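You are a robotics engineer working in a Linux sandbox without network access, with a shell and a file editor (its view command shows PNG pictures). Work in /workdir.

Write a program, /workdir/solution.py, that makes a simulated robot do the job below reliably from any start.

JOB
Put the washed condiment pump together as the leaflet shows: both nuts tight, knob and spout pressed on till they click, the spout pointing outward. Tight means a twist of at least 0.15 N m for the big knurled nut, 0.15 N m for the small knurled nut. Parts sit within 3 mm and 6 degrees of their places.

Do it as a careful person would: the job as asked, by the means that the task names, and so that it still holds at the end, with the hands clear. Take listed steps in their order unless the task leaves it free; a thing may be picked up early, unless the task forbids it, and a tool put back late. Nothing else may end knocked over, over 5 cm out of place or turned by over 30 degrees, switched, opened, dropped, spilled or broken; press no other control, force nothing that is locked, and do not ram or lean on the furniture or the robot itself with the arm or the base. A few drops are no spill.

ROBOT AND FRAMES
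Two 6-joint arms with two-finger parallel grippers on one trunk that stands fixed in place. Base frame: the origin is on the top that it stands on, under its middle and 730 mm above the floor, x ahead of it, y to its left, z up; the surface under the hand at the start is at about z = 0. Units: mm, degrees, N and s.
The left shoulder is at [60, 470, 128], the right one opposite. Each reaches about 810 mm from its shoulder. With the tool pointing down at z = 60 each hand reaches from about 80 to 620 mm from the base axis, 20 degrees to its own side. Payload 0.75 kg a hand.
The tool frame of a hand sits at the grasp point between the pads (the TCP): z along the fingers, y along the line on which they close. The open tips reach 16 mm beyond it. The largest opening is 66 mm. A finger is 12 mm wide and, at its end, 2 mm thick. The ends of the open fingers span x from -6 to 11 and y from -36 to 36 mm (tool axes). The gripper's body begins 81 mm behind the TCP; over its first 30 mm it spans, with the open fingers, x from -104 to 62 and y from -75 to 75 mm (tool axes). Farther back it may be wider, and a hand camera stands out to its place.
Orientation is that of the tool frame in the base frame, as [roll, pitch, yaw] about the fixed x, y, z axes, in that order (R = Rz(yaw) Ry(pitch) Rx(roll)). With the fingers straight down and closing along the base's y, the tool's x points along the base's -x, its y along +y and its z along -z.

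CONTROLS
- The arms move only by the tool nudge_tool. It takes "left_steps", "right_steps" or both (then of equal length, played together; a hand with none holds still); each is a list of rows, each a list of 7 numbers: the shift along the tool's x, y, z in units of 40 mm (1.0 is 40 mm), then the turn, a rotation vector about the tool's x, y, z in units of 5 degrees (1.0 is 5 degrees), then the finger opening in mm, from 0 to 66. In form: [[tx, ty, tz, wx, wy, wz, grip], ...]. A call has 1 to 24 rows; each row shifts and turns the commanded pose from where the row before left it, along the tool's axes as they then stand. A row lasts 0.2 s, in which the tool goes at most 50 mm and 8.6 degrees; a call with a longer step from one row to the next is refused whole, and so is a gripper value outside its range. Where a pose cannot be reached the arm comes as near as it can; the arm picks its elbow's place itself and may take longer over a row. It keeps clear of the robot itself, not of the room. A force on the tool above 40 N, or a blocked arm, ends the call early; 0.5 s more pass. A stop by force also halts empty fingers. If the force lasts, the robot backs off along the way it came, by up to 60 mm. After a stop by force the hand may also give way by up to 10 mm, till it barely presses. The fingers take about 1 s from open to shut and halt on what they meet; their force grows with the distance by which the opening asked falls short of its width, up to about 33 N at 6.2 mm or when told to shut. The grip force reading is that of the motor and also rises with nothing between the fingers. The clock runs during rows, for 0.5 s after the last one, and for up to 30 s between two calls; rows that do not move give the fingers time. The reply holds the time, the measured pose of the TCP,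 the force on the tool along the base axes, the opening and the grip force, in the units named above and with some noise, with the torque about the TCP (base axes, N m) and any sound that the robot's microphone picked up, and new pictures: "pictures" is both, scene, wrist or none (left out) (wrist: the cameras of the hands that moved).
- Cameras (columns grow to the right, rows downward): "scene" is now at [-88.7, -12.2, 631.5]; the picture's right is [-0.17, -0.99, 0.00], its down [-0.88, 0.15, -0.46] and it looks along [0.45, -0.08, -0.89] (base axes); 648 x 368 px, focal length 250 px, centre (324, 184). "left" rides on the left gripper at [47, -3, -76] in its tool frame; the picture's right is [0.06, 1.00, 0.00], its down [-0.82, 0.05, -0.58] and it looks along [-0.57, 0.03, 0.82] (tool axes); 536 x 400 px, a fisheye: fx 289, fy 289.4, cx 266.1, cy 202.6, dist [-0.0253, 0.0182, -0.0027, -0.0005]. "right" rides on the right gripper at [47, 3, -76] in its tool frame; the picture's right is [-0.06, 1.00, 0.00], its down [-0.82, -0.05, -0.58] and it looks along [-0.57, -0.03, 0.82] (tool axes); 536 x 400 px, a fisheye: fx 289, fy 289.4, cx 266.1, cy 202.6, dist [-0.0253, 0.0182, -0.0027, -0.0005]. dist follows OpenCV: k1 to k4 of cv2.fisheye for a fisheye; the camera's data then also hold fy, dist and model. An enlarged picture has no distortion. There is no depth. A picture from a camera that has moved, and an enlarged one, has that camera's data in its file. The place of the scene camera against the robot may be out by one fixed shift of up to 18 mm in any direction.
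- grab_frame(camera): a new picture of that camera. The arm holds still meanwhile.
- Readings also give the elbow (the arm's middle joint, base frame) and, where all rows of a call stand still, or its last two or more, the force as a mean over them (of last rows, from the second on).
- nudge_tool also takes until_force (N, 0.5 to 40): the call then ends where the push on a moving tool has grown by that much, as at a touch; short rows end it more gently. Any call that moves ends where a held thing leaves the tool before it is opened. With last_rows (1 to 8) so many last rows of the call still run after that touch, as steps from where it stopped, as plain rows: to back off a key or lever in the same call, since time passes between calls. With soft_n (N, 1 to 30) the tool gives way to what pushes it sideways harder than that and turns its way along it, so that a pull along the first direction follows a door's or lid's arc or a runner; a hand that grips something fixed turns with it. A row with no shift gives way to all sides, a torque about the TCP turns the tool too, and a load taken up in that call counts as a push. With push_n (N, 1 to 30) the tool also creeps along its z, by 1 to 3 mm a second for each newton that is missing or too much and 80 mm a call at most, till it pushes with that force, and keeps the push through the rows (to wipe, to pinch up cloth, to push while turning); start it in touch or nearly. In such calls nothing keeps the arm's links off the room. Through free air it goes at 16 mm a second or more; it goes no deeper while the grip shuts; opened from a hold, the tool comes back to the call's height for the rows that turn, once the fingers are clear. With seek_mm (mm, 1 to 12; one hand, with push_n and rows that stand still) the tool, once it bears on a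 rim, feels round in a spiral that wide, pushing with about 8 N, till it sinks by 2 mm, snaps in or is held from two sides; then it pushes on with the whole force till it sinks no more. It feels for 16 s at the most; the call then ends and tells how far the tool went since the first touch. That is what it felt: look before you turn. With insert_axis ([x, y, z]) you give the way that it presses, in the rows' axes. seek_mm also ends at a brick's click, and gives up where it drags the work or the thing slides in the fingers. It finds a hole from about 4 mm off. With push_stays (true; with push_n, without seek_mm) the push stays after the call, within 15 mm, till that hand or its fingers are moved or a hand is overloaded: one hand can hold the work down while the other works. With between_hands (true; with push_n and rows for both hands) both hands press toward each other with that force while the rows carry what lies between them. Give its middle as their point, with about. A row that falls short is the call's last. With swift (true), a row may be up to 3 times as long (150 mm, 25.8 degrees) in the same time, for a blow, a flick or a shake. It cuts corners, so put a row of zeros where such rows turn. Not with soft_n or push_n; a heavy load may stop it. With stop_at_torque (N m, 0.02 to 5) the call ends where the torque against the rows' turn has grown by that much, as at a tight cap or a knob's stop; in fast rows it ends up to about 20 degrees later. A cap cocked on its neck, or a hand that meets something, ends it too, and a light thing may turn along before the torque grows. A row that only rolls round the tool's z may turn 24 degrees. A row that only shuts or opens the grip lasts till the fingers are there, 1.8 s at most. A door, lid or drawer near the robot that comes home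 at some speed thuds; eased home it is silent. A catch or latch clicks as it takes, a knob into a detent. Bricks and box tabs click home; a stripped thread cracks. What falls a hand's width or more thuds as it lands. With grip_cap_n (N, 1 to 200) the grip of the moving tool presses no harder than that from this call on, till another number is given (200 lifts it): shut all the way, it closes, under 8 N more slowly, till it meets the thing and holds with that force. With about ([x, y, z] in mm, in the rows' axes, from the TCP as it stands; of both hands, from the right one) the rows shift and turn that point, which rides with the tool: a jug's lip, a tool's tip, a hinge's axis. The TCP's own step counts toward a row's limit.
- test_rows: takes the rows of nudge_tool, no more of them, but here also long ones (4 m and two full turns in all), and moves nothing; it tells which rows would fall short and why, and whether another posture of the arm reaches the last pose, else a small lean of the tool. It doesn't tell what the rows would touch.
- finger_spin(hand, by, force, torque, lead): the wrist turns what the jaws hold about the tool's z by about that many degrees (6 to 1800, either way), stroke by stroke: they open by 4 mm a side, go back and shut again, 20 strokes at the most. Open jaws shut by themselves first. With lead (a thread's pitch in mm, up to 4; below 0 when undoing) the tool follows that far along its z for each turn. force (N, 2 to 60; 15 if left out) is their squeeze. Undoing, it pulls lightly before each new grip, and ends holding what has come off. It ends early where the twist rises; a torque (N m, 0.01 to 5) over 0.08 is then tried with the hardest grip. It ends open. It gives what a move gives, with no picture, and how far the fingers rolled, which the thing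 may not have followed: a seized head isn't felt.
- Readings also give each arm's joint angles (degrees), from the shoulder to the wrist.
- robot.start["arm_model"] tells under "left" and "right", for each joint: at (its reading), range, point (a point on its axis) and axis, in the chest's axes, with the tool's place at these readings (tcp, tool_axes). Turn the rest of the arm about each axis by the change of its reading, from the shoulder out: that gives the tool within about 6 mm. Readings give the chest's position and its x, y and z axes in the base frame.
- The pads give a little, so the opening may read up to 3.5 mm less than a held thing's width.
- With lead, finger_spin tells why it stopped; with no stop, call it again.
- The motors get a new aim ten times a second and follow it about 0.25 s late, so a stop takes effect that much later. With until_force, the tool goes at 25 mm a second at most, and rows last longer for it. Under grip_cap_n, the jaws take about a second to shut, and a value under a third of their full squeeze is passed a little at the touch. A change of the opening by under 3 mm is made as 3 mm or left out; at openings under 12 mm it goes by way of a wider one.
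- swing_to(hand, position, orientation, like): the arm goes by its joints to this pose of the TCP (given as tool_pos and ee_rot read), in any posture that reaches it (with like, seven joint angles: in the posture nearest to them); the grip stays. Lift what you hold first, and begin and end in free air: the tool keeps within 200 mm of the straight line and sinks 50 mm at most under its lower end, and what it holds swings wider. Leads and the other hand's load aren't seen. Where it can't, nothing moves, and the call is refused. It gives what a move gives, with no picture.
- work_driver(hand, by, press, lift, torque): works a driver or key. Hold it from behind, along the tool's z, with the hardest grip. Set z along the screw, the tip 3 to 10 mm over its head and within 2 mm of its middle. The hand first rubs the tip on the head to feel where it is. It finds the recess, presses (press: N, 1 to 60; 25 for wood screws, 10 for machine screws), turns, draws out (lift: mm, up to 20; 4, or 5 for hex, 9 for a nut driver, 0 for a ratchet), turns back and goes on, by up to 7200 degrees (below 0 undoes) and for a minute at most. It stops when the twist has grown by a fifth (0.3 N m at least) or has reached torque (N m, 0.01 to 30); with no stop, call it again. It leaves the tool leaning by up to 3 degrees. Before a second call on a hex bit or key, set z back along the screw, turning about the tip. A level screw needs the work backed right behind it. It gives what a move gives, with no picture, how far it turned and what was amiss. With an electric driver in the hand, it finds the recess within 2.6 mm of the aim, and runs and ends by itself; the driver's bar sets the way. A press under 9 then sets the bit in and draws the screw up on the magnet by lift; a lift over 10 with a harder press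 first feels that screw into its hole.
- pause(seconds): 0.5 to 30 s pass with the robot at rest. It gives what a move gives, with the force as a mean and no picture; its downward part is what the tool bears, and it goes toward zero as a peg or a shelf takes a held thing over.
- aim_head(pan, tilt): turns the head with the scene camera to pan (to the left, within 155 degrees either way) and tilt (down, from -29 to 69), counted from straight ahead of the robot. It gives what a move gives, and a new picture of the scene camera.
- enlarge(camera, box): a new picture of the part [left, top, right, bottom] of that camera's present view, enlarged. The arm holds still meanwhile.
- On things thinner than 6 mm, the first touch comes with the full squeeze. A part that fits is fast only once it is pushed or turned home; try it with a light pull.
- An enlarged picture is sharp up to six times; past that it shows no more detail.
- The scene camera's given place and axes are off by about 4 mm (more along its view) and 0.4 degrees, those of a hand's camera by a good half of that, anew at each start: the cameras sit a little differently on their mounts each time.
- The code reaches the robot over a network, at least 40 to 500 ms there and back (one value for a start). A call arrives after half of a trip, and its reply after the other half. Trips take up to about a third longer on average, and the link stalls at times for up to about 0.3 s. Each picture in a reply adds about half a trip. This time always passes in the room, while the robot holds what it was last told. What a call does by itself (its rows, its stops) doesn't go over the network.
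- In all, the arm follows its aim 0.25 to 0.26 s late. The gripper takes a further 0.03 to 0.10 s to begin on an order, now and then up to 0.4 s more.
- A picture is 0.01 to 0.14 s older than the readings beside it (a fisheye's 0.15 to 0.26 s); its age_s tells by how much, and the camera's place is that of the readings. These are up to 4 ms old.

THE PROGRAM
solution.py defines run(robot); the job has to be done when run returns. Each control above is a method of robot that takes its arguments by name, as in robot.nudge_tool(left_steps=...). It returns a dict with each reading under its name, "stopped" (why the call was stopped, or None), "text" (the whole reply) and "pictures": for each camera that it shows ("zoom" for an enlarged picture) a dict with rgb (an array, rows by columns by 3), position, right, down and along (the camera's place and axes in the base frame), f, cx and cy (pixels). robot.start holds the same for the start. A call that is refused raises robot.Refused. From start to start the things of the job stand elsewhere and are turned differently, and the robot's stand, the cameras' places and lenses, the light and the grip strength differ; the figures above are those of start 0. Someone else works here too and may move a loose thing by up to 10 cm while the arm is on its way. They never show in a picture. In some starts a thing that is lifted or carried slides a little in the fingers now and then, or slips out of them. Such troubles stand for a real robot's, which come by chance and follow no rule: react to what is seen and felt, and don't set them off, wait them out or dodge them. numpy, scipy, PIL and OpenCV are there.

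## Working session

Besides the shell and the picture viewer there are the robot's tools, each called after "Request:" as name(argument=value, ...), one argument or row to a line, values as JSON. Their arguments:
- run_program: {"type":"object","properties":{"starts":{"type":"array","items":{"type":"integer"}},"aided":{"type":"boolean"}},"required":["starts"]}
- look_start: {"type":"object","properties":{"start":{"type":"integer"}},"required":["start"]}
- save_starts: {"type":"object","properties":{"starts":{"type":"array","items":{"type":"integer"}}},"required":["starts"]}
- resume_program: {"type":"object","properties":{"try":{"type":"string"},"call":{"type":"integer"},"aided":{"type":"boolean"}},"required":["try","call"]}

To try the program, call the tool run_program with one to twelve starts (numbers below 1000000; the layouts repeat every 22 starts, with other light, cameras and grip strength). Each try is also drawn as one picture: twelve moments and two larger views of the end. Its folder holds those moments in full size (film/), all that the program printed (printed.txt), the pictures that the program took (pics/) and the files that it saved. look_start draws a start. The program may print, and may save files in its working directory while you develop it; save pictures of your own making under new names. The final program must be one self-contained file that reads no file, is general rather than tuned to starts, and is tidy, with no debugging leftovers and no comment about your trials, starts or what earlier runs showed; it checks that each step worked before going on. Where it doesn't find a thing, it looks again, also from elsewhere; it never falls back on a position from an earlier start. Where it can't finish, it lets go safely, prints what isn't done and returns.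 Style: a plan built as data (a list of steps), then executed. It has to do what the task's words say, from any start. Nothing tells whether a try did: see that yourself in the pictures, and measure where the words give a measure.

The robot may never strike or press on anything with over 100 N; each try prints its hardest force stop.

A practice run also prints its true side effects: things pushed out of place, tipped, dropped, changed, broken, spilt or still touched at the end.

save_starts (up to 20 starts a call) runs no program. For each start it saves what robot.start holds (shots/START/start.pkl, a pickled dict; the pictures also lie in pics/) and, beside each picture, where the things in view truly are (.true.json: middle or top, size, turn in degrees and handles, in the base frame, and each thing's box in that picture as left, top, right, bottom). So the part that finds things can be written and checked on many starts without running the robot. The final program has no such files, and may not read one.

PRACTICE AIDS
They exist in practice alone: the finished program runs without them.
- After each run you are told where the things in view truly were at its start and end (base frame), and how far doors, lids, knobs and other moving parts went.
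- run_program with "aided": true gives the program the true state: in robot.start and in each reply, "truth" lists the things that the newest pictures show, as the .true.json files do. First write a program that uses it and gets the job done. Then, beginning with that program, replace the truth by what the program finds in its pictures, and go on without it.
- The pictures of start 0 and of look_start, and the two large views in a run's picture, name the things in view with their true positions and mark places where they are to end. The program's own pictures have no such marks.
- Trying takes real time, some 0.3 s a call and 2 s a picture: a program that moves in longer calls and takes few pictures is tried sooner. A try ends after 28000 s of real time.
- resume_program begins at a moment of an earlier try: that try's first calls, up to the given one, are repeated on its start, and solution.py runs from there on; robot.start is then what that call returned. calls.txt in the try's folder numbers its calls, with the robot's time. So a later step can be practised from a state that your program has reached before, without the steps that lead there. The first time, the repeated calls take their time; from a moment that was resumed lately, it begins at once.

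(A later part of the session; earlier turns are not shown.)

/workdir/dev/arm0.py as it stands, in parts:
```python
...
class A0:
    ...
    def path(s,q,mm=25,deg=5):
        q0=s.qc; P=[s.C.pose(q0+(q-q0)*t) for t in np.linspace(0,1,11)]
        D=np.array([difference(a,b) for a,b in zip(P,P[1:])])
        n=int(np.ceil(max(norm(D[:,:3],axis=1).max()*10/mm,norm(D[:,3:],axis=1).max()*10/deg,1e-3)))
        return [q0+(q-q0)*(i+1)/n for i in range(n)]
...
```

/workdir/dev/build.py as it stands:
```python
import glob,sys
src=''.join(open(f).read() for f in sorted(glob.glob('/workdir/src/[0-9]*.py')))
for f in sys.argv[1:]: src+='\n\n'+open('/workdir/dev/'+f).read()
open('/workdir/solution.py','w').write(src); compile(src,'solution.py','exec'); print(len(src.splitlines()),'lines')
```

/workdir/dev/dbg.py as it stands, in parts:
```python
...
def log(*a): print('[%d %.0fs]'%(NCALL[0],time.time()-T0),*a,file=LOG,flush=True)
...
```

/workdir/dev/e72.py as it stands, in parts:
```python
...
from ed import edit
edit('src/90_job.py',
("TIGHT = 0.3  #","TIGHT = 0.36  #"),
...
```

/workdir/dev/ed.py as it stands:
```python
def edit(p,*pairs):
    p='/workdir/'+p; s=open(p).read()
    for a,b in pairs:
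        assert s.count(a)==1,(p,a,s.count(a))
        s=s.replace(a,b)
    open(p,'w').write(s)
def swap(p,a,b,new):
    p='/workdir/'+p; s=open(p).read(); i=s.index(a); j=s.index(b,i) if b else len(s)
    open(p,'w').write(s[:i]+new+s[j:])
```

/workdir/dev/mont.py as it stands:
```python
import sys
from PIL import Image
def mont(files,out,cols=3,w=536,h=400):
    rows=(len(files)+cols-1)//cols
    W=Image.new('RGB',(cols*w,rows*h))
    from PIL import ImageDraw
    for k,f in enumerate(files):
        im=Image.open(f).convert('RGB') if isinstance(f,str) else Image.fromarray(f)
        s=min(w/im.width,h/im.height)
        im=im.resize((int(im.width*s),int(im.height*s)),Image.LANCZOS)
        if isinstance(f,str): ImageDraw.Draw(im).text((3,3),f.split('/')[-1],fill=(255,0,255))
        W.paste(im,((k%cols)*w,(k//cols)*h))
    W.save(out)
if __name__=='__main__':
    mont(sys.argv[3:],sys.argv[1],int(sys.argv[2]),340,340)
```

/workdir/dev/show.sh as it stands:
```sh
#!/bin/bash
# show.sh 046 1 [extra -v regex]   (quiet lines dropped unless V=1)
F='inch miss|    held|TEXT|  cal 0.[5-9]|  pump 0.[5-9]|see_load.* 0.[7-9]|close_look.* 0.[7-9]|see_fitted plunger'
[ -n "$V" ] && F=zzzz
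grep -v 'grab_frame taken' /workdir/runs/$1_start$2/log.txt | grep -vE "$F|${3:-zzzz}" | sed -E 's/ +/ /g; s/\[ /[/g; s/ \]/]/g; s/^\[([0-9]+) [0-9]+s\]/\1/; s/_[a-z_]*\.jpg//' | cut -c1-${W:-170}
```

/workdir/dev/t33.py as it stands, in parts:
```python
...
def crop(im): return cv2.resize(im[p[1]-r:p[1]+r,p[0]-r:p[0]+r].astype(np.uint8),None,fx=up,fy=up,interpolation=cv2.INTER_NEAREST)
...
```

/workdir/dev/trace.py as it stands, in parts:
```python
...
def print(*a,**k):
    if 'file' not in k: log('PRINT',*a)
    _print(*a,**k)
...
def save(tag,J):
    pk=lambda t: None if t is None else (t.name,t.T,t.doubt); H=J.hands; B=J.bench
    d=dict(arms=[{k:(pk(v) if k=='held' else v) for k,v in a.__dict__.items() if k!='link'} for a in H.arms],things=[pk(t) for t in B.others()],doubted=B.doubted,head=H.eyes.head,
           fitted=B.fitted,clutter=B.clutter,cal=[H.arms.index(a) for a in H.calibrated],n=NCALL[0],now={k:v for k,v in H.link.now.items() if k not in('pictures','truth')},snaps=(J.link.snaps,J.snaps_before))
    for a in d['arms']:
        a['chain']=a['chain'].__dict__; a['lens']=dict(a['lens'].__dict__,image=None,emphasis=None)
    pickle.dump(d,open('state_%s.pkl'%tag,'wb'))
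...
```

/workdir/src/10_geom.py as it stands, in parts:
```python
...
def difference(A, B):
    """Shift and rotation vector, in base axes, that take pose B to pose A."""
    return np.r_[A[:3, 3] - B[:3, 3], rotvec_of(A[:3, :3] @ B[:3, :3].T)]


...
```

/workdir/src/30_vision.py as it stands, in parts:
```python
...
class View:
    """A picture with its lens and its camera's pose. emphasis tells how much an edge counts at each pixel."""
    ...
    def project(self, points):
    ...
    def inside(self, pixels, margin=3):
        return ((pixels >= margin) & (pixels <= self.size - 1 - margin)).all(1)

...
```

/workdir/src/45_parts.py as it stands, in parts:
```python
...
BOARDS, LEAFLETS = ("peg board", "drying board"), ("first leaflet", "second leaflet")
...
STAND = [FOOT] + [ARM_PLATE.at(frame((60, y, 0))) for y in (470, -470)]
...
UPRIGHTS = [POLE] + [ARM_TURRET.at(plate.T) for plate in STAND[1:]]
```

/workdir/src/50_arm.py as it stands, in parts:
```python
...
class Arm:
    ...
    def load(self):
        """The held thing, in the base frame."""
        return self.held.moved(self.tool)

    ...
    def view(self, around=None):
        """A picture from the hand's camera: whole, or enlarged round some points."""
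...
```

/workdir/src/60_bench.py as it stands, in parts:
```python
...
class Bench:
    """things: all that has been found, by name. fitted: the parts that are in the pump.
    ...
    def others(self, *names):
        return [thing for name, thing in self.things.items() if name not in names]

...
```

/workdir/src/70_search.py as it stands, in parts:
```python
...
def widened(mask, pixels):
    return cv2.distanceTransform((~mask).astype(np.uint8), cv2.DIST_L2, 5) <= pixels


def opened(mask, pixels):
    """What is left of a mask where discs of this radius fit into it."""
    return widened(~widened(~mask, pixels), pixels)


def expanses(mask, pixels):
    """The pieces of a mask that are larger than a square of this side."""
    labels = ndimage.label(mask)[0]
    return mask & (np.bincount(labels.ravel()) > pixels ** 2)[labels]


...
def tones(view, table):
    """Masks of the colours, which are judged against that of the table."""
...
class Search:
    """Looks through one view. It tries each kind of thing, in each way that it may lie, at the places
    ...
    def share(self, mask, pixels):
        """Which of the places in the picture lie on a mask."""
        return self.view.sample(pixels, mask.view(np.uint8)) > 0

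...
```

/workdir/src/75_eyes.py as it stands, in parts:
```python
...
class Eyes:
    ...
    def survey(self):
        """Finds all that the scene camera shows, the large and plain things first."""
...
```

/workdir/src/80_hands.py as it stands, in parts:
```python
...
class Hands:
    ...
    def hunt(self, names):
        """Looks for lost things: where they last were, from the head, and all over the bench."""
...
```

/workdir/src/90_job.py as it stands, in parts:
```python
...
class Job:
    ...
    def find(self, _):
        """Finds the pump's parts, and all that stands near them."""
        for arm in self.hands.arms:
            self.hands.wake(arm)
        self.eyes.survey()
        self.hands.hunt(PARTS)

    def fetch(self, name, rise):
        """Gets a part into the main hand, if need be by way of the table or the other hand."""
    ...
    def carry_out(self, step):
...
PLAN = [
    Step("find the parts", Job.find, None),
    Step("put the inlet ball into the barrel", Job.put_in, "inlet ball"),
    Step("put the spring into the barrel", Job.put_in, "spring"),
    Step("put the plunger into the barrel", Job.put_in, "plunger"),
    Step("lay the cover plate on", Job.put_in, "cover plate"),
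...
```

```bash
cd /workdir; for r in "066 40" "067 37" "068 22"; do echo == $r; V=1 dev/show.sh $r | grep -E ' T0| T |True j6|roll 2 ' | awk '{print} /T done True/{exit}' | cut -c1-90;  V=1 dev/show.sh $r | grep -E ' [UV] ' | awk '{printf "%s%s:%s n%d b%d z%s; ", $2,$3,$4,$8,$10,$15} END{print ""}'; done
```

```text
== 066 40
336 roll 280 True j6 121.1 [-0.06 -0.15 -0.18] [-0.4 0.6 -0.1]
336 T0 nut 106.0 body -90.0 | tip [0.2 -0.4 6.9] w 46.5
338 roll 2 False j6 120.8 [-0.05 0.29 0.16] [1.4 1.6 10.9]
339 roll 2 False j6 121.7 [0.28 -0.22 0.29] [-1.3 -2.6 8.9]
340 roll 2 False j6 123.2 [0.26 -0.17 0.32] [-1.8 -2.7 9.2]
341 roll 2 False j6 124.8 [0.27 -0.14 0.47] [-0.9 -3.8 8.8]
342 roll 2 False j6 126.1 [-0.2 0.07 0.53] [2.5 2.3 10.2]
342 T done True nut 102.0 body -90.0 | tip [0.1 -0.3 6.6] w 46.5
U0:-0.31 n102 b-90 z6.2]; U1:-0.23 n102 b-90 z5.9]; U2:-0.17 n102 b-90 z5.5]; U3:-0.03 n102 b-90 z4.9]; U4:-0.2 n102 b-90 z4.9]; U5:-0.34 n103 b-90 z4.7]; U6:-0.36 n104 b-90 z4.7]; U7:-0.23 n107 b-90 z4.7]; U8:-0.14 n110 b-90 z4.7]; V0:0.08 n110 b-90 z4.6]; V1:0.19 n108 b-90 z4.6]; V2:0.23 n106 b-90 z4.6]; V3:0.31 n104 b-90 z4.6]; V4:0.43 n104 b-90 z4.6]; V5:0.56 n102 b-90 z4.6]; V6:0.59 n101 b-90 z4.5]; V7:0.68 n100 b-90 z4.5]; V8:0.66 n98 b-91 z4.4]; V9:0.64 n97 b-92 z4.4]; V10:0.63 n96 b-94 z4.2]; V11:0.6 n94 b-95 z4.]; V12:0.64 n93 b-96 z4.]; V13:0.54 n91 b-98 z3.9]; V14:0.61 n90 b-99 z3.7]; V15:0.67 n89 b-100 z3.7]; V16:0.61 n87 b-101 z3.6]; V17:0.55 n87 b-101 z3.3]; V18:0.55 n86 b-103 z3.3]; V19:0.58 n84 b-104 z3.3]; V20:0.54 n83 b-105 z3.2]; V21:0.53 n83 b-105 z3.2]; 
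== 067 37
274 roll 280 True j6 107.2 [0.01 -0.31 -0.35] [-0.5 1.1 0.2]
274 T0 nut -132.0 body 168.0 | tip [0.8 -1.3 5.7] w 44.8
276 roll 2 False j6 106.7 [-0.1 0.24 0.06] [2.5 2.9 11.5]
277 roll 2 False j6 107.2 [0.04 0.15 0.3] [0.4 -1.1 12.]
278 roll 2 False j6 108.7 [0.21 0. 0.39] [-0.2 -0.9 9.4]
279 roll 2 False j6 110.0 [0.28 -0.25 0.48] [-1.8 -3.2 7.1]
279 T done True nut -134.0 body 168.0 | tip [0.7 -1.3 5.7] w 44.8
U0:-0.3 n-132 b168 z5.6]; U1:-0.23 n-130 b168 z5.7]; U2:-0.11 n-127 b168 z5.6]; U3:-0.06 n-125 b168 z5.7]; U4:-0.06 n-123 b168 z5.7]; U5:-0.05 n-121 b168 z5.7]; U6:-0.03 n-119 b168 z5.7]; U7:-0.02 n-117 b168 z5.7]; U8:-0.02 n-115 b168 z5.7]; V0:0.0 n-116 b168 z5.6]; V1:0.04 n-118 b168 z5.6]; V2:0.03 n-120 b168 z5.6]; V3:0.01 n-122 b168 z5.6]; V4:0.0 n-124 b168 z5.6]; V5:0.08 n-126 b168 z5.6]; V6:0.14 n-127 b168 z5.6]; V7:0.18 n-129 b168 z5.6]; V8:0.22 n-130 b168 z5.6]; V9:0.27 n-132 b168 z5.5]; V10:0.39 n-133 b168 z5.5]; V11:0.54 n-135 b168 z5.5]; V12:0.61 n-136 b168 z5.4]; V13:0.62 n-136 b168 z5.3]; V14:0.65 n-137 b167 z5.]; V15:0.75 n-139 b166 z4.8]; V16:0.7 n-140 b165 z4.6]; V17:0.77 n-141 b164 z4.3]; V18:0.66 n-142 b163 z4.]; V19:0.63 n-144 b162 z3.8]; V20:0.61 n-145 b161 z3.8]; V21:0.65 n-146 b160 z3.6]; 
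== 068 22
198 roll 280 True j6 101.6 [-0.09 -0.02 -0.2] [-1.6 -0.7 0.6]
198 T0 nut 76.0 body -5.0 | tip [0.4 -0.7 4.6] w 31.6
200 roll 2 False j6 101.4 [0.04 0.27 0.13] [1.1 0.8 11.3]
201 roll 2 False j6 101.6 [-0.02 0.19 0.4] [3.3 1.8 13.7]
202 roll 2 False j6 103.4 [0.01 0.07 0.46] [2.3 1.3 11.]
202 T done True nut 75.0 body -5.0 | tip [0.4 -0.8 4.2] w 31.6
U0:-0.15 n75 b-5 z4.]; U1:-0.07 n75 b-5 z3.8]; U2:-0.18 n75 b-5 z3.7]; U3:-0.29 n76 b-5 z3.6]; U4:-0.4 n76 b-5 z3.5]; U5:-0.27 n78 b-5 z3.5]; U6:-0.22 n81 b-5 z3.5]; U7:-0.14 n83 b-5 z3.4]; U8:-0.1 n85 b-5 z3.5]; V0:0.07 n85 b-5 z3.4]; V1:0.11 n83 b-5 z3.5]; V2:0.16 n82 b-5 z3.3]; V3:0.2 n80 b-5 z3.4]; V4:0.29 n78 b-5 z3.4]; V5:0.33 n77 b-5 z3.4]; V6:0.43 n76 b-5 z3.2]; V7:0.48 n75 b-5 z3.1]; V8:0.54 n75 b-5 z3.]; V9:0.57 n74 b-5 z3.]; V10:0.5 n74 b-5 z3.]; V11:0.48 n73 b-5 z3.]; V12:0.47 n73 b-5 z2.8]; V13:0.4 n73 b-5 z2.8]; V14:0.41 n72 b-5 z2.8]; V15:0.38 n72 b-5 z2.9]; V16:0.34 n72 b-5 z3.]; V17:0.47 n72 b-5 z3.]; V18:0.27 n72 b-5 z2.9]; V19:0.26 n71 b-5 z2.9]; V20:0.31 n71 b-6 z2.9]; V21:0.4 n71 b-6 z2.9]; 
```

```bash
cd /workdir; cat > dev/e73.py <<'E'
import sys; sys.path.insert(0,'/workdir/dev')
from ed import edit
edit('src/90_job.py',
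("""        self.eyes.survey()
""","""        self.eyes.survey()
        with contextlib.suppress(Impasse):
            self.hands.hunt(BOARDS)
"""))
E
python dev/e73.py
cat > dev/p15.py <<'E'
def run(robot):
    J=Job(robot); name=BOARDS[int(robot.start['right_tool_pos'][0]*10)%2]; _f=Search.find; true={}
    def find(self,kinds,sure):
        r=_f(self,kinds,sure)
        if self.view.dist is None and name in self.bench.things:
            true[name]=self.bench.things.pop(name); r=[x for x in r if x.name!=name]
        return r
    Search.find=find
    J.carry_out(PLAN[0])
    log('RESULT',name,difference(J.bench.things[name].T,true[name].T) if name in J.bench.things else None)
    for t in J.bench.others(): log('RESULT',t.name,t.middle)
E
python dev/build.py dbg.py trace.py p15.py
```

```text
2656 lines
```

Request:
run_program(
  starts=[22,23,26,27],
)

```text
start 22: the program ran to its end; ended at 190 s after 79 calls; force stops 0; side effects: none; picture: runs/069_start22/film.png
truly, at the start (base frame, mm): pump body middle [363.0, -208.0, 64.0], turned -5.0 degrees; inlet ball middle [406.0, -9.0, 18.0], turned 36.0 degrees; outlet ball middle [464.0, -43.0, 7.0], turned -135.0 degrees; spring middle [428.0, 75.0, 37.0], turned -17.0 degrees; plunger middle [116.0, 1.0, 49.0], turned -24.0 degrees; cover plate middle [451.0, -407.0, 24.0], turned -91.0 degrees; portion collar middle [267.0, -455.0, 16.0], turned 30.0 degrees; portion collar middle [467.0, -265.0, 8.0], turned 19.0 degrees; big knurled nut middle [231.0, -126.0, 11.0], turned -151.0 degrees; small knurled nut middle [331.0, -313.0, 15.0], turned -177.0 degrees; plunger knob middle [212.0, -224.0, 13.0], turned 66.0 degrees; pump spout middle [511.0, 120.0, 17.0], turned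 95.0 degrees; divider middle [334.0, 379.0, 36.0], turned -90.0 degrees; dispenser lid middle [439.0, 540.0, 18.0], turned -90.0 degrees; drying board middle [377.0, -406.0, 10.0], turned -91.0 degrees; divider middle [334.0, 346.0, 36.0], turned -90.0 degrees
truly, at the end (base frame, mm): pump body middle [363.0, -208.0, 64.0], turned -5.0 degrees; inlet ball middle [406.0, -9.0, 18.0], turned 36.0 degrees; outlet ball middle [464.0, -43.0, 7.0], turned -135.0 degrees; spring middle [428.0, 75.0, 37.0], turned -17.0 degrees; plunger middle [116.0, 1.0, 49.0], turned -24.0 degrees; cover plate middle [451.0, -407.0, 24.0], turned -91.0 degrees; portion collar middle [267.0, -455.0, 16.0], turned 30.0 degrees; big knurled nut middle [231.0, -126.0, 11.0], turned -151.0 degrees; small knurled nut middle [331.0, -313.0, 15.0], turned -177.0 degrees; plunger knob middle [212.0, -224.0, 13.0], turned 66.0 degrees; pump spout middle [511.0, 120.0, 17.0], turned 95.0 degrees; peg board middle [355.0, 73.0, 16.0], turned -92.0 degrees; divider middle [334.0, 214.0, 36.0], turned -90.0 degrees; divider middle [334.0, 247.0, 36.0], turned -90.0 degrees; divider middle [334.0, 379.0, 36.0], turned -90.0 degrees; label dispenser middle [304.0, 540.0, 35.0], turned -90.0 degrees

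start 23: the program ran to its end; ended at 93 s after 58 calls; force stops 0; side effects: none; picture: runs/069_start23/film.png
truly, at the start (base frame, mm): pump body middle [254.0, -155.0, 64.0], turned -93.0 degrees; inlet ball middle [49.0, -101.0, 10.0], turned -164.0 degrees; outlet ball middle [309.0, -61.0, 7.0], turned -172.0 degrees; spring middle [258.0, -260.0, 29.0], turned -168.0 degrees; plunger middle [202.0, -26.0, 57.0], turned -40.0 degrees; cover plate middle [390.0, -392.0, 24.0], turned -91.0 degrees; portion collar middle [389.0, -261.0, 8.0], turned -141.0 degrees; portion collar middle [328.0, -221.0, 8.0], turned 82.0 degrees; big knurled nut middle [215.0, -498.0, 16.0], turned 178.0 degrees; small knurled nut middle [125.0, -242.0, 7.0], turned 138.0 degrees; plunger knob middle [361.0, -165.0, 13.0], turned -177.0 degrees; pump spout middle [460.0, 120.0, 17.0], turned 157.0 degrees; dispenser lid middle [389.0, 540.0, 18.0], turned -90.0 degrees; leaflet middle [558.0, 540.0, 133.0], turned -90.0 degrees; divider middle [284.0, 379.0, 36.0], turned -90.0 degrees; drying board middle [316.0, -391.0, 10.0], turned -91.0 degrees
truly, at the end (base frame, mm): pump body middle [254.0, -155.0, 64.0], turned -93.0 degrees; inlet ball middle [49.0, -101.0, 10.0], turned -164.0 degrees; outlet ball middle [309.0, -61.0, 7.0], turned -172.0 degrees; spring middle [258.0, -260.0, 29.0], turned -168.0 degrees; plunger middle [202.0, -26.0, 57.0], turned -40.0 degrees; cover plate middle [390.0, -392.0, 24.0], turned -91.0 degrees; portion collar middle [389.0, -261.0, 8.0], turned -141.0 degrees; portion collar middle [328.0, -221.0, 8.0], turned 82.0 degrees; big knurled nut middle [215.0, -498.0, 16.0], turned 178.0 degrees; small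 knurled nut middle [125.0, -242.0, 7.0], turned 138.0 degrees; plunger knob middle [361.0, -165.0, 13.0], turned -177.0 degrees; pump spout middle [460.0, 120.0, 17.0], turned 157.0 degrees; drying board middle [316.0, -391.0, 10.0], turned -91.0 degrees; divider middle [284.0, 379.0, 36.0], turned -90.0 degrees; dispenser lid middle [389.0, 540.0, 18.0], turned -90.0 degrees; divider middle [284.0, 346.0, 36.0], turned -90.0 degrees

start 26: the program ran to its end; ended at 171 s after 79 calls; force stops 0; side effects: none; picture: runs/069_start26/film.png
truly, at the start (base frame, mm): pump body middle [175.0, -127.0, 64.0], turned 92.0 degrees; inlet ball middle [548.0, 92.0, 10.0], turned -87.0 degrees; outlet ball middle [430.0, -121.0, 7.0], turned 79.0 degrees; spring middle [345.0, -98.0, 29.0], turned 129.0 degrees; plunger middle [420.0, 201.0, 49.0], turned 132.0 degrees; cover plate middle [373.0, -398.0, 24.0], turned -88.0 degrees; portion collar middle [396.0, -165.0, 8.0], turned -86.0 degrees; portion collar middle [314.0, -296.0, 12.0], turned -165.0 degrees; big knurled nut middle [235.0, -250.0, 11.0], turned -33.0 degrees; small knurled nut middle [341.0, -168.0, 7.0], turned -162.0 degrees; plunger knob middle [546.0, -449.0, 13.0], turned 64.0 degrees; pump spout middle [401.0, 33.0, 19.0], turned 87.0 degrees; peg board middle [344.0, 35.0, 16.0], turned -90.0 degrees; drying board middle [299.0, -401.0, 10.0], turned -88.0 degrees; divider middle [334.0, 215.0, 36.0], turned -90.0 degrees; divider middle [334.0, 248.0, 36.0], turned -90.0 degrees
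truly, at the end (base frame, mm): pump body middle [175.0, -127.0, 64.0], turned 92.0 degrees; inlet ball middle [548.0, 92.0, 10.0], turned -87.0 degrees; spring middle [345.0, -98.0, 29.0], turned 129.0 degrees; plunger middle [420.0, 201.0, 49.0], turned 132.0 degrees; cover plate middle [373.0, -398.0, 24.0], turned -88.0 degrees; portion collar middle [396.0, -165.0, 8.0], turned -86.0 degrees; portion collar middle [314.0, -296.0, 12.0], turned -165.0 degrees; big knurled nut middle [235.0, -250.0, 11.0], turned -33.0 degrees; small knurled nut middle [341.0, -168.0, 7.0], turned -162.0 degrees; pump spout middle [401.0, 33.0, 19.0], turned 87.0 degrees; peg board middle [344.0, 35.0, 16.0], turned -90.0 degrees; divider middle [334.0, 215.0, 36.0], turned -90.0 degrees; divider middle [334.0, 248.0, 36.0], turned -90.0 degrees; divider middle [334.0, 380.0, 36.0], turned -90.0 degrees; label dispenser middle [304.0, 540.0, 35.0], turned -90.0 degrees; divider middle [334.0, 347.0, 36.0], turned -90.0 degrees

start 27: the program ran to its end; ended at 159 s after 79 calls; force stops 0; side effects: none; picture: runs/069_start27/film.png
truly, at the start (base frame, mm): pump body middle [360.0, -181.0, 64.0], turned 160.0 degrees; inlet ball middle [291.0, 115.0, 18.0], turned -104.0 degrees; outlet ball middle [161.0, 51.0, 7.0], turned 84.0 degrees; spring middle [307.0, -81.0, 29.0], turned -144.0 degrees; plunger middle [170.0, -130.0, 49.0], turned 74.0 degrees; cover plate middle [417.0, -376.0, 24.0], turned -88.0 degrees; portion collar middle [175.0, -343.0, 8.0], turned 110.0 degrees; portion collar middle [191.0, -394.0, 8.0], turned -81.0 degrees; big knurled nut middle [211.0, -457.0, 15.0], turned -48.0 degrees; small knurled nut middle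 [183.0, -194.0, 7.0], turned -49.0 degrees; plunger knob middle [347.0, -499.0, 13.0], turned -154.0 degrees; pump spout middle [288.0, -1.0, 19.0], turned -116.0 degrees; divider middle [334.0, 380.0, 36.0], turned -90.0 degrees; dispenser lid middle [439.0, 540.0, 18.0], turned -90.0 degrees; divider middle [334.0, 347.0, 36.0], turned -90.0 degrees; label dispenser middle [304.0, 540.0, 35.0], turned -90.0 degrees
truly, at the end (base frame, mm): pump body middle [360.0, -181.0, 64.0], turned 160.0 degrees; inlet ball middle [291.0, 115.0, 18.0], turned -104.0 degrees; outlet ball middle [161.0, 51.0, 7.0], turned 84.0 degrees; spring middle [307.0, -81.0, 29.0], turned -144.0 degrees; plunger middle [170.0, -130.0, 49.0], turned 74.0 degrees; cover plate middle [417.0, -376.0, 24.0], turned -88.0 degrees; portion collar middle [175.0, -343.0, 8.0], turned 110.0 degrees; portion collar middle [191.0, -394.0, 8.0], turned -81.0 degrees; big knurled nut middle [211.0, -457.0, 15.0], turned -48.0 degrees; small knurled nut middle [183.0, -194.0, 7.0], turned -49.0 degrees; plunger knob middle [347.0, -499.0, 13.0], turned -154.0 degrees; pump spout middle [288.0, -1.0, 19.0], turned -116.0 degrees; peg board middle [344.0, 35.0, 16.0], turned -90.0 degrees; divider middle [334.0, 215.0, 36.0], turned -90.0 degrees; divider middle [334.0, 248.0, 36.0], turned -90.0 degrees; divider middle [334.0, 380.0, 36.0], turned -90.0 degrees
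```

```bash
cd /workdir; for s in 22 23 26 27; do echo == $s; dev/show.sh 069 $s 'go right|SWING' | grep -vE 'RESULT .*(nut|ball|collar|knob|spring|plunger|body|leaflet|spout)' | tail -n +5 | cut -c1-200; done
```

```text
== 22
14 FIND 8 0.6 8s -> big nut [231. -126. 11.] tilt 0 a0.82; small nut [336. -317. 7.] tilt 0 a0.77; first collar [271. -461. 8.] tilt 0 a0.84; knob [212. -223. 13.] tilt 0
14 FIND 5 0.35 10s -> plunger [116. 1. 49.] tilt 0 a0.68; spring [428. 76. 37.] tilt 0 a0.58; cover plate [468. -418. 4.] tilt 0 a0.52; spout [511. 121. 19.] tilt 177 a0.
24 FIND ['drying board'] 0.5 2s -> d005
35 FIND ['drying board'] 0.5 1s -> d006
37 FIND ['drying board', 'spring'] 0.5 2s -> d007
39 FIND ['drying board'] 0.5 1s -> d008
41 FIND ['drying board'] 0.5 1s -> d009
43 FIND ['drying board', 'cover plate'] 0.5 1s -> d010
45 FIND ['drying board', 'outlet ball'] 0.5 1s -> d011
48 FIND ['drying board'] 0.5 1s -> d012
50 FIND ['drying board'] 0.5 1s -> d013
62 FIND ['drying board'] 0.35 2s -> d014
64 FIND ['drying board'] 0.35 1s -> d015
66 FIND ['drying board', 'spring'] 0.35 2s -> d016
68 FIND ['drying board'] 0.35 1s -> d017
70 FIND ['drying board'] 0.35 1s -> d018
72 FIND ['drying board', 'cover plate'] 0.35 1s -> cover plate [454. -409. 4.] tilt 0 a0.45 d020
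74 FIND ['drying board'] 0.35 1s -> d021
77 FIND ['drying board'] 0.35 1s -> d022
79 FIND ['drying board'] 0.35 1s -> d023
79 RESULT drying board None
79 RESULT peg board [354.84 73.41 16.25]
79 RESULT cover plate [453.71 -409.01 4.]
== 23
14 FIND 8 0.6 6s -> cover plate [405. -401. 4.] tilt 0 a0.60; small nut [125. -242. 7.] tilt 0 a0.81; knob [359. -164. 13.] tilt 0 a0.74; inlet ball [50. -101. 10.] tilt 
14 FIND 6 0.35 13s -> spring [259. -260. 29.] tilt 0 a0.58; plunger [202. -26. 57.] tilt 0 a0.72; spout [458. 120. 19.] tilt 178 a0.55; big nut [218. -501. 11.] tilt 0 a0
24 FIND ['drying board'] 0.5 2s -> drying board [316. -389. 10.] tilt 0 a0.63 d005
35 cal 0.44 806 [-2.7 -2.04 -0.78 0.07 0.06 -0.15] d008
35 FIND ['drying board'] 0.5 1s -> d009
37 FIND ['drying board'] 0.5 2s -> drying board [321. -392. 10.] tilt 0 a0.77 d010
48 FIND ['second collar'] 0.5 0s -> d011
50 FIND ['second collar'] 0.5 0s -> d013
52 FIND ['second collar'] 0.5 0s -> d014
54 FIND ['second collar'] 0.5 0s -> d015
56 FIND ['second collar'] 0.5 0s -> d016
58 FIND ['second collar', 'cover plate'] 0.5 1s -> second collar [328. -218. 8.] tilt 0 a0.76 d018
58 RESULT drying board [0. 0. 0. 0. 0. 0.]
58 RESULT peg board [293.32 34.82 16.24]
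58 RESULT cover plate [404.51 -401.46 4.03]
58 RESULT drying board [321.39 -391.76 10.]
== 26
14 FIND 8 0.6 9s -> big nut [234. -250. 11.] tilt 0 a0.80; small nut [340. -167. 7.] tilt 0 a0.89; first collar [395. -165. 8.] tilt 0 a0.89; knob [544. -448. 13.] tilt 0
14 FIND 4 0.35 10s -> cover plate [372. -397. 24.] tilt 0 a0.64; spring [343. -98. 29.] tilt 0 a0.64; spout [404. 33. 11.] tilt 92 a0.61; plunger [420. 201. 49.] tilt 0 a
24 FIND ['peg board'] 0.5 3s -> d005
35 FIND ['peg board', 'outlet ball'] 0.5 1s -> d006
37 FIND ['peg board'] 0.5 1s -> d007
39 FIND ['peg board'] 0.5 1s -> d008
41 FIND ['peg board'] 0.5 2s -> d009
43 FIND ['peg board'] 0.5 0s -> d010
45 FIND ['peg board'] 0.5 1s -> d011
48 FIND ['peg board'] 0.5 0s -> d012
50 FIND ['peg board'] 0.5 2s -> d013
62 FIND ['peg board'] 0.35 2s -> d014
64 FIND ['peg board', 'outlet ball'] 0.35 1s -> d015
66 FIND ['peg board'] 0.35 1s -> d016
68 FIND ['peg board'] 0.35 2s -> d017
70 FIND ['peg board'] 0.35 1s -> d018
72 FIND ['peg board'] 0.35 0s -> d019
74 FIND ['peg board'] 0.35 1s -> d020
77 FIND ['peg board'] 0.35 0s -> d021
79 FIND ['peg board'] 0.35 2s -> d022
79 RESULT peg board None
79 RESULT drying board [296.81 -398.24 10.]
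79 RESULT cover plate [371.75 -397.25 24.02]
== 27
14 FIND 8 0.6 7s -> small nut [183. -194. 7.] tilt 0 a0.81; big nut [256. -59. 24.] tilt 87 a0.64; first collar [175. -342. 8.] tilt 0 a0.85; second collar [190. -393. 8.
14 FIND 4 0.35 11s -> spring [307. -81. 29.] tilt 0 a0.59; cover plate [416. -375. 24.] tilt 0 a0.63; plunger [170. -130. 49.] tilt 0 a0.67; spout [289. -2. 15.] tilt 85 
24 FIND ['peg board'] 0.5 2s -> d005
35 FIND ['peg board', 'big nut'] 0.5 1s -> d007
37 FIND ['peg board', 'big nut'] 0.5 2s -> big nut [242. -29. 25.] tilt 82 a0.66 d008
39 cal 0.40 537 [1.78 -0.16 1.45 -0.41 -0.16 -0.26] d009
39 FIND ['peg board', 'big nut'] 0.5 1s -> d010
41 FIND ['peg board', 'big nut'] 0.5 2s -> big nut [244. -29. 24.] tilt 88 a0.60 d012
43 FIND ['peg board'] 0.5 0s -> d013
45 FIND ['peg board'] 0.5 1s -> d014
48 FIND ['peg board'] 0.5 0s -> d015
50 FIND ['peg board'] 0.5 1s -> d016
62 FIND ['peg board', 'big nut'] 0.35 2s -> big nut [256. -59. 24.] tilt 87 a0.64 d017
64 FIND ['peg board', 'big nut'] 0.35 1s -> d018
66 FIND ['peg board', 'big nut'] 0.35 2s -> big nut [243. -34. 25.] tilt 82 a0.66 d019
68 cal 0.40 547 [0.1 0.3 -0.54 -0.12 0.11 -0.14] d020
68 FIND ['peg board', 'big nut'] 0.35 1s -> d021
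70 FIND ['peg board'] 0.35 2s -> d022
72 FIND ['peg board'] 0.35 0s -> d023
74 FIND ['peg board'] 0.35 1s -> d024
77 FIND ['peg board'] 0.35 0s -> d025
79 FIND ['peg board'] 0.35 1s -> d026
79 RESULT peg board None
79 RESULT drying board [342.3 -377.15 9.99]
79 RESULT cover plate [416.19 -374.82 24.01]
```

```bash
cd /workdir; cat > dev/e74.py <<'E'
import sys; sys.path.insert(0,'/workdir/dev')
from ed import edit
edit('src/90_job.py',
("""        self.eyes.survey()
        with contextlib.suppress(Impasse):
            self.hands.hunt(BOARDS)
""","""        self.eyes.survey()
"""))
E
python dev/e74.py; ls shots | tr '\n' ' '; cat dev/off.py; cat dev/t52.py | head -30; python - <<'E'
print([s for s in range(1100,1145) if s%22<20])
E
```

```text
0 1 10 11 12 13 14 15 16 17 18 19 2 3 4 5 6 7 8 9 from lib import *
import types
NCALL=[0]
_t=open('/workdir/dev/trace.py').read()
exec(_t[_t.index('def restore'):_t.index('def resume')],globals())
def offline(path):
    return restore(types.SimpleNamespace(start={}),path)
def lv(folder,k):
    d,groups,hid=pickle.load(open(f'/workdir/runs/{folder}/d{k:03d}.pkl','rb'))
    V=View.__new__(View); V.__dict__=d; V.image=d['image'].astype(np.float32)/256; V.emphasis=np.ones(V.image.shape[:2],np.float32)
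    mk=lambda n,T,o=None: (jaws(o) if n=='fingers' else KINDS[n].thing).at(T)
    return V,[[mk(*t) for t in g if t[0] in KINDS] for g in groups],[mk(*t) for t in hid if t[0] in KINDS or t[0]=='fingers']
def out(*ims): Image.fromarray(np.hstack(ims)).save('/workdir/pics/a.png')
from off import *
import glob
def pic(f):
    d=json.load(open(f[:-4]+'.json')); return dict(d,rgb=np.array(Image.open(f).convert('RGB')))
def views(run):
    f=sorted(glob.glob(f'/workdir/runs/{run}/pics/*_scene.png'))[1]; sc=pic(f); zs=[pic(z) for z in sorted(glob.glob(f'/workdir/runs/{run}/pics/*_zoom.png'))[:9]]
    T=pickle.load(open(f'/workdir/runs/{run}/state_1.pkl','rb'))['head']; return View(sc,T),View(mosaic_of(sc,zs),T)
if __name__=='__main__':
  for run in sys.argv[1:]:
    V,M=views(run); J=offline(run+'/state_1.pkl'); B=Bench(); B.things={n:t for n,t in J.bench.things.items() if 'leaf' in n}
    S=Search(M,B,UPRIGHTS+STAND)
    logs=np.log(np.maximum(M.image,0)+6); bare=S.area&~paint(M,B.others()); med=np.median(logs[bare],axis=0); L=logs-med
    o=[]
    for n in BOARDS:
        t=J.bench.things.get(n) or KINDS[n].thing.at(frame(vec(293,35,0),turn(Z*-90)))
        m=paint(M,[t]); v=np.median(L[m],axis=0); o.append('%s warm %.2f cool %.2f light %.2f share %.2f'%(n[:3],v[0]-v[1],v[2]-v[1],v.mean(),S.tones['blue'][m].mean()))
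    leaf=paint(M,[J.bench.things['first leaflet']]); v=np.median(L[leaf],axis=0)
    print(run,np.exp(med).round(0),*o,'| leaf %.2f %.2f %.2f'%(v[0]-v[1],v[2]-v[1],v.mean()),flush=True)
[1100, 1101, 1102, 1103, 1104, 1105, 1106, 1107, 1108, 1109, 1110, 1111, 1112, 1113, 1114, 1115, 1116, 1117, 1118, 1119, 1122, 1123, 1124, 1125, 1126, 1127, 1128, 1129, 1130, 1131, 1132, 1133, 1134, 1135, 1136, 1137, 1138, 1139, 1140, 1141, 1144]
```

Request:
save_starts(
  starts=[1100,1101,1102,1103,1104,1105,1106,1107,1108,1109,1110,1111,1112,1113,1114,1115,1116,1117,1118,1119],
)

```text
shots/1100: start.pkl, pics/000_scene.true.json, pics/000_right.true.json, pics/000_left.true.json
shots/1101: start.pkl, pics/000_scene.true.json, pics/000_right.true.json, pics/000_left.true.json
shots/1102: start.pkl, pics/000_scene.true.json, pics/000_right.true.json, pics/000_left.true.json
shots/1103: start.pkl, pics/000_scene.true.json, pics/000_right.true.json, pics/000_left.true.json
shots/1104: start.pkl, pics/000_scene.true.json, pics/000_right.true.json, pics/000_left.true.json
shots/1105: start.pkl, pics/000_scene.true.json, pics/000_right.true.json, pics/000_left.true.json
shots/1106: start.pkl, pics/000_scene.true.json, pics/000_right.true.json, pics/000_left.true.json
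shots/1107: start.pkl, pics/000_scene.true.json, pics/000_right.true.json, pics/000_left.true.json
shots/1108: start.pkl, pics/000_scene.true.json, pics/000_right.true.json, pics/000_left.true.json
shots/1109: start.pkl, pics/000_scene.true.json, pics/000_right.true.json, pics/000_left.true.json
shots/1110: start.pkl, pics/000_scene.true.json, pics/000_right.true.json, pics/000_left.true.json
shots/1111: start.pkl, pics/000_scene.true.json, pics/000_right.true.json, pics/000_left.true.json
shots/1112: start.pkl, pics/000_scene.true.json, pics/000_right.true.json, pics/000_left.true.json
shots/1113: start.pkl, pics/000_scene.true.json, pics/000_right.true.json, pics/000_left.true.json
shots/1114: start.pkl, pics/000_scene.true.json, pics/000_right.true.json, pics/000_left.true.json
shots/1115: start.pkl, pics/000_scene.true.json, pics/000_right.true.json, pics/000_left.true.json
shots/1116: start.pkl, pics/000_scene.true.json, pics/000_right.true.json, pics/000_left.true.json
shots/1117: start.pkl, pics/000_scene.true.json, pics/000_right.true.json, pics/000_left.true.json
shots/1118: start.pkl, pics/000_scene.true.json, pics/000_right.true.json, pics/000_left.true.json
shots/1119: start.pkl, pics/000_scene.true.json, pics/000_right.true.json, pics/000_left.true.json
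```

Request:
save_starts(
  starts=[1122,1123,1124,1125,1126,1127,1128,1129,1130,1131,1132,1133,1134,1135,1136,1137,1138,1139,1140,1141],
)

```text
shots/1122: start.pkl, pics/000_scene.true.json, pics/000_right.true.json, pics/000_left.true.json
shots/1123: start.pkl, pics/000_scene.true.json, pics/000_right.true.json, pics/000_left.true.json
shots/1124: start.pkl, pics/000_scene.true.json, pics/000_right.true.json, pics/000_left.true.json
shots/1125: start.pkl, pics/000_scene.true.json, pics/000_right.true.json, pics/000_left.true.json
shots/1126: start.pkl, pics/000_scene.true.json, pics/000_right.true.json, pics/000_left.true.json
shots/1127: start.pkl, pics/000_scene.true.json, pics/000_right.true.json, pics/000_left.true.json
shots/1128: start.pkl, pics/000_scene.true.json, pics/000_right.true.json, pics/000_left.true.json
shots/1129: start.pkl, pics/000_scene.true.json, pics/000_right.true.json, pics/000_left.true.json
shots/1130: start.pkl, pics/000_scene.true.json, pics/000_right.true.json, pics/000_left.true.json
shots/1131: start.pkl, pics/000_scene.true.json, pics/000_right.true.json, pics/000_left.true.json
shots/1132: start.pkl, pics/000_scene.true.json, pics/000_right.true.json, pics/000_left.true.json
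shots/1133: start.pkl, pics/000_scene.true.json, pics/000_right.true.json, pics/000_left.true.json
shots/1134: start.pkl, pics/000_scene.true.json, pics/000_right.true.json, pics/000_left.true.json
shots/1135: start.pkl, pics/000_scene.true.json, pics/000_right.true.json, pics/000_left.true.json
shots/1136: start.pkl, pics/000_scene.true.json, pics/000_right.true.json, pics/000_left.true.json
shots/1137: start.pkl, pics/000_scene.true.json, pics/000_right.true.json, pics/000_left.true.json
shots/1138: start.pkl, pics/000_scene.true.json, pics/000_right.true.json, pics/000_left.true.json
shots/1139: start.pkl, pics/000_scene.true.json, pics/000_right.true.json, pics/000_left.true.json
shots/1140: start.pkl, pics/000_scene.true.json, pics/000_right.true.json, pics/000_left.true.json
shots/1141: start.pkl, pics/000_scene.true.json, pics/000_right.true.json, pics/000_left.true.json
```

```bash
cd /workdir; export OMP_NUM_THREADS=1 OPENBLAS_NUM_THREADS=1; python dev/build.py >/dev/null; cat dev/lib.py | head -20; python - <<'E'
import json
d=json.load(open('/workdir/shots/1100/pics/000_scene.true.json')); t=d if isinstance(d,list) else d['things']; print(t[0]); print([x['name'] for x in t])
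E
python - <<'E'
from PIL import Image
import glob,numpy as np
fs=[f'/workdir/shots/{s}/pics/000_scene.png' for s in list(range(1100,1120))+list(range(1122,1142))]
ims=[np.array(Image.open(f).convert('RGB').crop((110,30,600,320)).resize((245,145))) for f in fs]
Image.fromarray(np.vstack([np.hstack(ims[i:i+5]) for i in range(0,40,5)])).save('/workdir/pics/a.png')
E
```

```text
import glob, pickle, json, sys, os, time
for _f in sorted(glob.glob('/workdir/src/[0-9]*.py')):
    exec(compile(open(_f).read(), _f, 'exec'), globals())
from PIL import Image
sys.path.insert(0,'/workdir/dev')
from mont import mont
np.set_printoptions(precision=2,suppress=True,linewidth=170)
def draw(view, things, hiders=(), up=1, crop=None, color=(255,0,255), spacing=4.0, base=None):
    im=np.clip(view.image,0,255).astype(np.uint8) if base is None else base
    _,px,_=view.outline(things,hiders,spacing)
    o=np.zeros(2)
    if crop is not None and len(px):
        lo=np.maximum(px.min(0)-crop,0).astype(int); hi=(px.max(0)+crop).astype(int)
        im=im[lo[1]:hi[1],lo[0]:hi[0]]; o=lo
    im=cv2.resize(im,None,fx=up,fy=up,interpolation=cv2.INTER_CUBIC)
    for p in px:
        q=((p-o+0.5)*up-0.5)*16
        cv2.circle(im,(int(q[0]),int(q[1])),14,color,-1,cv2.LINE_AA,4)
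    return im
def survey_rec(s):
{'name': 'pump body', 'centre': [363.0, -208.0, 64.0], 'size': [136.0, 76.0, 128.0], 'yaw': -5.0, 'tilt': 0, 'foot_top_z': [0.0, 128.0], 'box': [295, 142, 328, 200]}
['pump body', 'inlet ball', 'outlet ball', 'spring', 'plunger', 'cover plate', 'portion collar', 'portion collar', 'big knurled nut', 'small knurled nut', 'plunger knob', 'pump spout', 'divider', 'dispenser lid', 'divider', 'label dispenser']
```

View /workdir/pics/a.png

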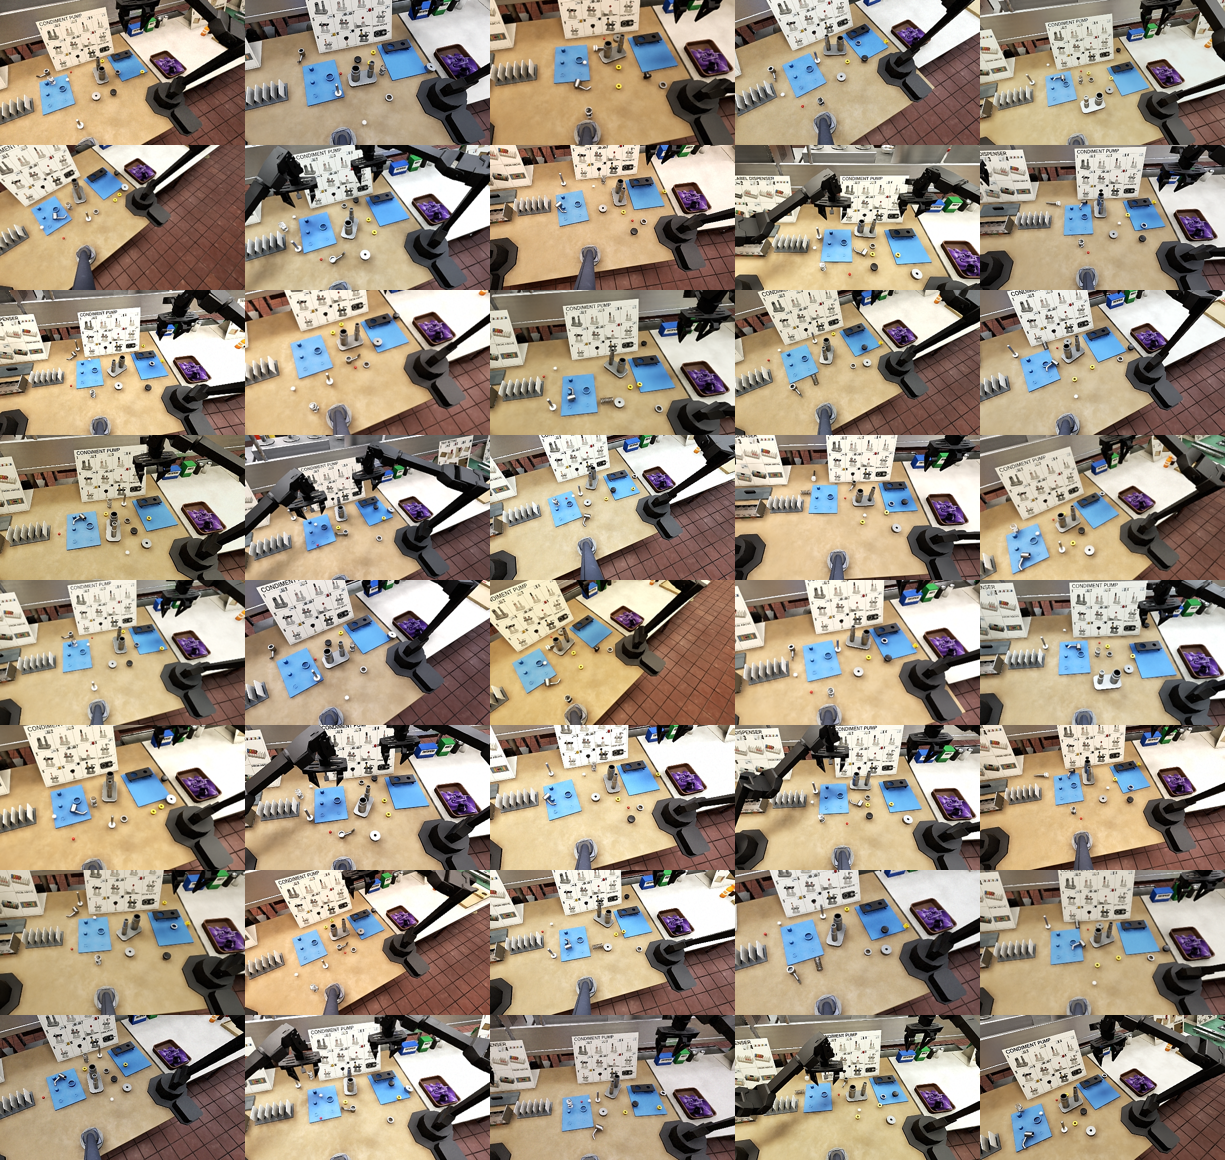

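```bash
cd /workdir; export OMP_NUM_THREADS=1 OPENBLAS_NUM_THREADS=1; cat > dev/t62.py <<'E'
from off import *
T0=pickle.load(open('/workdir/runs/057_start40/state_1.pkl','rb'))['head']
rows=[]
for s in list(range(1100,1120))+list(range(1122,1142)):
    st=pickle.load(open(f'/workdir/shots/{s}/start.pkl','rb')); V=View(st['pictures']['scene'])
    d=json.load(open(f'/workdir/shots/{s}/pics/000_scene.true.json')); tr=d if isinstance(d,list) else d['things']
    S=Search(V,Bench(),UPRIGHTS+STAND); im=V.image
    blue=(im[...,2]>im[...,0]*1.25)&(im[...,2]>90)&S.area; blue=expanses(opened(blue,3),20); core=~widened(~blue,2)
    lab,n=ndimage.label(core); sh=[S.tones['blue'][lab==k+1].mean() for k in range(n) if (lab==k+1).sum()>200]
    g=V.project(np.array(list(itertools.product(range(100,260,20),range(-330,150,20),[0])),float)); tab=S.share(S.tones['table'],g[V.inside(g)]).mean()
    W=View(st['pictures']['scene'],T0); P=W.project(np.array([x['centre'] for x in tr if x['name'] not in('divider','dispenser lid','label dispenser','leaflet') and 'board' not in x['name']]))
    m=np.minimum(P-(110,40),(596,316)-P).min()
    rows.append('%d f%.0f blue %s table %.2f margin %.0f'%(s,V.focal[0],np.round(sh,2),tab,m))
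for i in range(0,40,2): print(' | '.join(rows[i:i+2]))
E
python dev/t62.py
```

```text
1100 f249 blue [1. 1.] table 0.96 margin 72 | 1101 f292 blue [1. 1.] table 0.70 margin 53
1102 f300 blue [1. 1.] table 0.95 margin 62 | 1103 f262 blue [0.98 1.  ] table 0.81 margin 80
1104 f236 blue [1. 1.] table 0.68 margin 58 | 1105 f224 blue [1. 1.] table 0.96 margin 87
1106 f267 blue [1. 1.] table 0.89 margin 70 | 1107 f240 blue [1. 1.] table 0.83 margin 78
1108 f252 blue [1. 1.] table 0.90 margin 76 | 1109 f242 blue [1. 1.] table 0.89 margin 76
1110 f224 blue [1. 1.] table 0.95 margin 65 | 1111 f284 blue [1. 1.] table 0.96 margin 57
1112 f278 blue [1. 1.] table 0.73 margin 38 | 1113 f237 blue [1. 1.] table 0.84 margin 80
1114 f262 blue [1. 1.] table 0.99 margin 72 | 1115 f273 blue [1. 1.] table 0.91 margin 67
1116 f229 blue [1. 1.] table 0.95 margin 70 | 1117 f220 blue [1.   0.99] table 0.84 margin 85
1118 f243 blue [1. 1.] table 0.96 margin 65 | 1119 f272 blue [1. 1.] table 0.90 margin 73
1122 f241 blue [1. 1.] table 0.96 margin 74 | 1123 f272 blue [1. 1.] table 0.67 margin 59
1124 f245 blue [1. 1.] table 0.94 margin 76 | 1125 f277 blue [1. 1.] table 0.82 margin 77
1126 f265 blue [1. 1.] table 0.72 margin 47 | 1127 f298 blue [1. 1.] table 0.95 margin 69
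1128 f270 blue [1. 1.] table 0.90 margin 69 | 1129 f261 blue [1. 1.] table 0.89 margin 73
1130 f249 blue [1. 1.] table 0.95 margin 76 | 1131 f236 blue [1. 1.] table 0.96 margin 78
1132 f272 blue [1. 1.] table 0.89 margin 48 | 1133 f225 blue [1. 1.] table 0.95 margin 72
1134 f231 blue [1. 1.] table 0.77 margin 56 | 1135 f300 blue [1. 1.] table 0.88 margin 64
1136 f275 blue [1. 1.] table 0.99 margin 68 | 1137 f258 blue [1. 1.] table 0.87 margin 71
1138 f262 blue [1. 1.] table 0.94 margin 59 | 1139 f243 blue [1. 1.] table 0.79 margin 79
1140 f240 blue [1. 1.] table 0.98 margin 66 | 1141 f262 blue [1. 1.] table 0.88 margin 75
```

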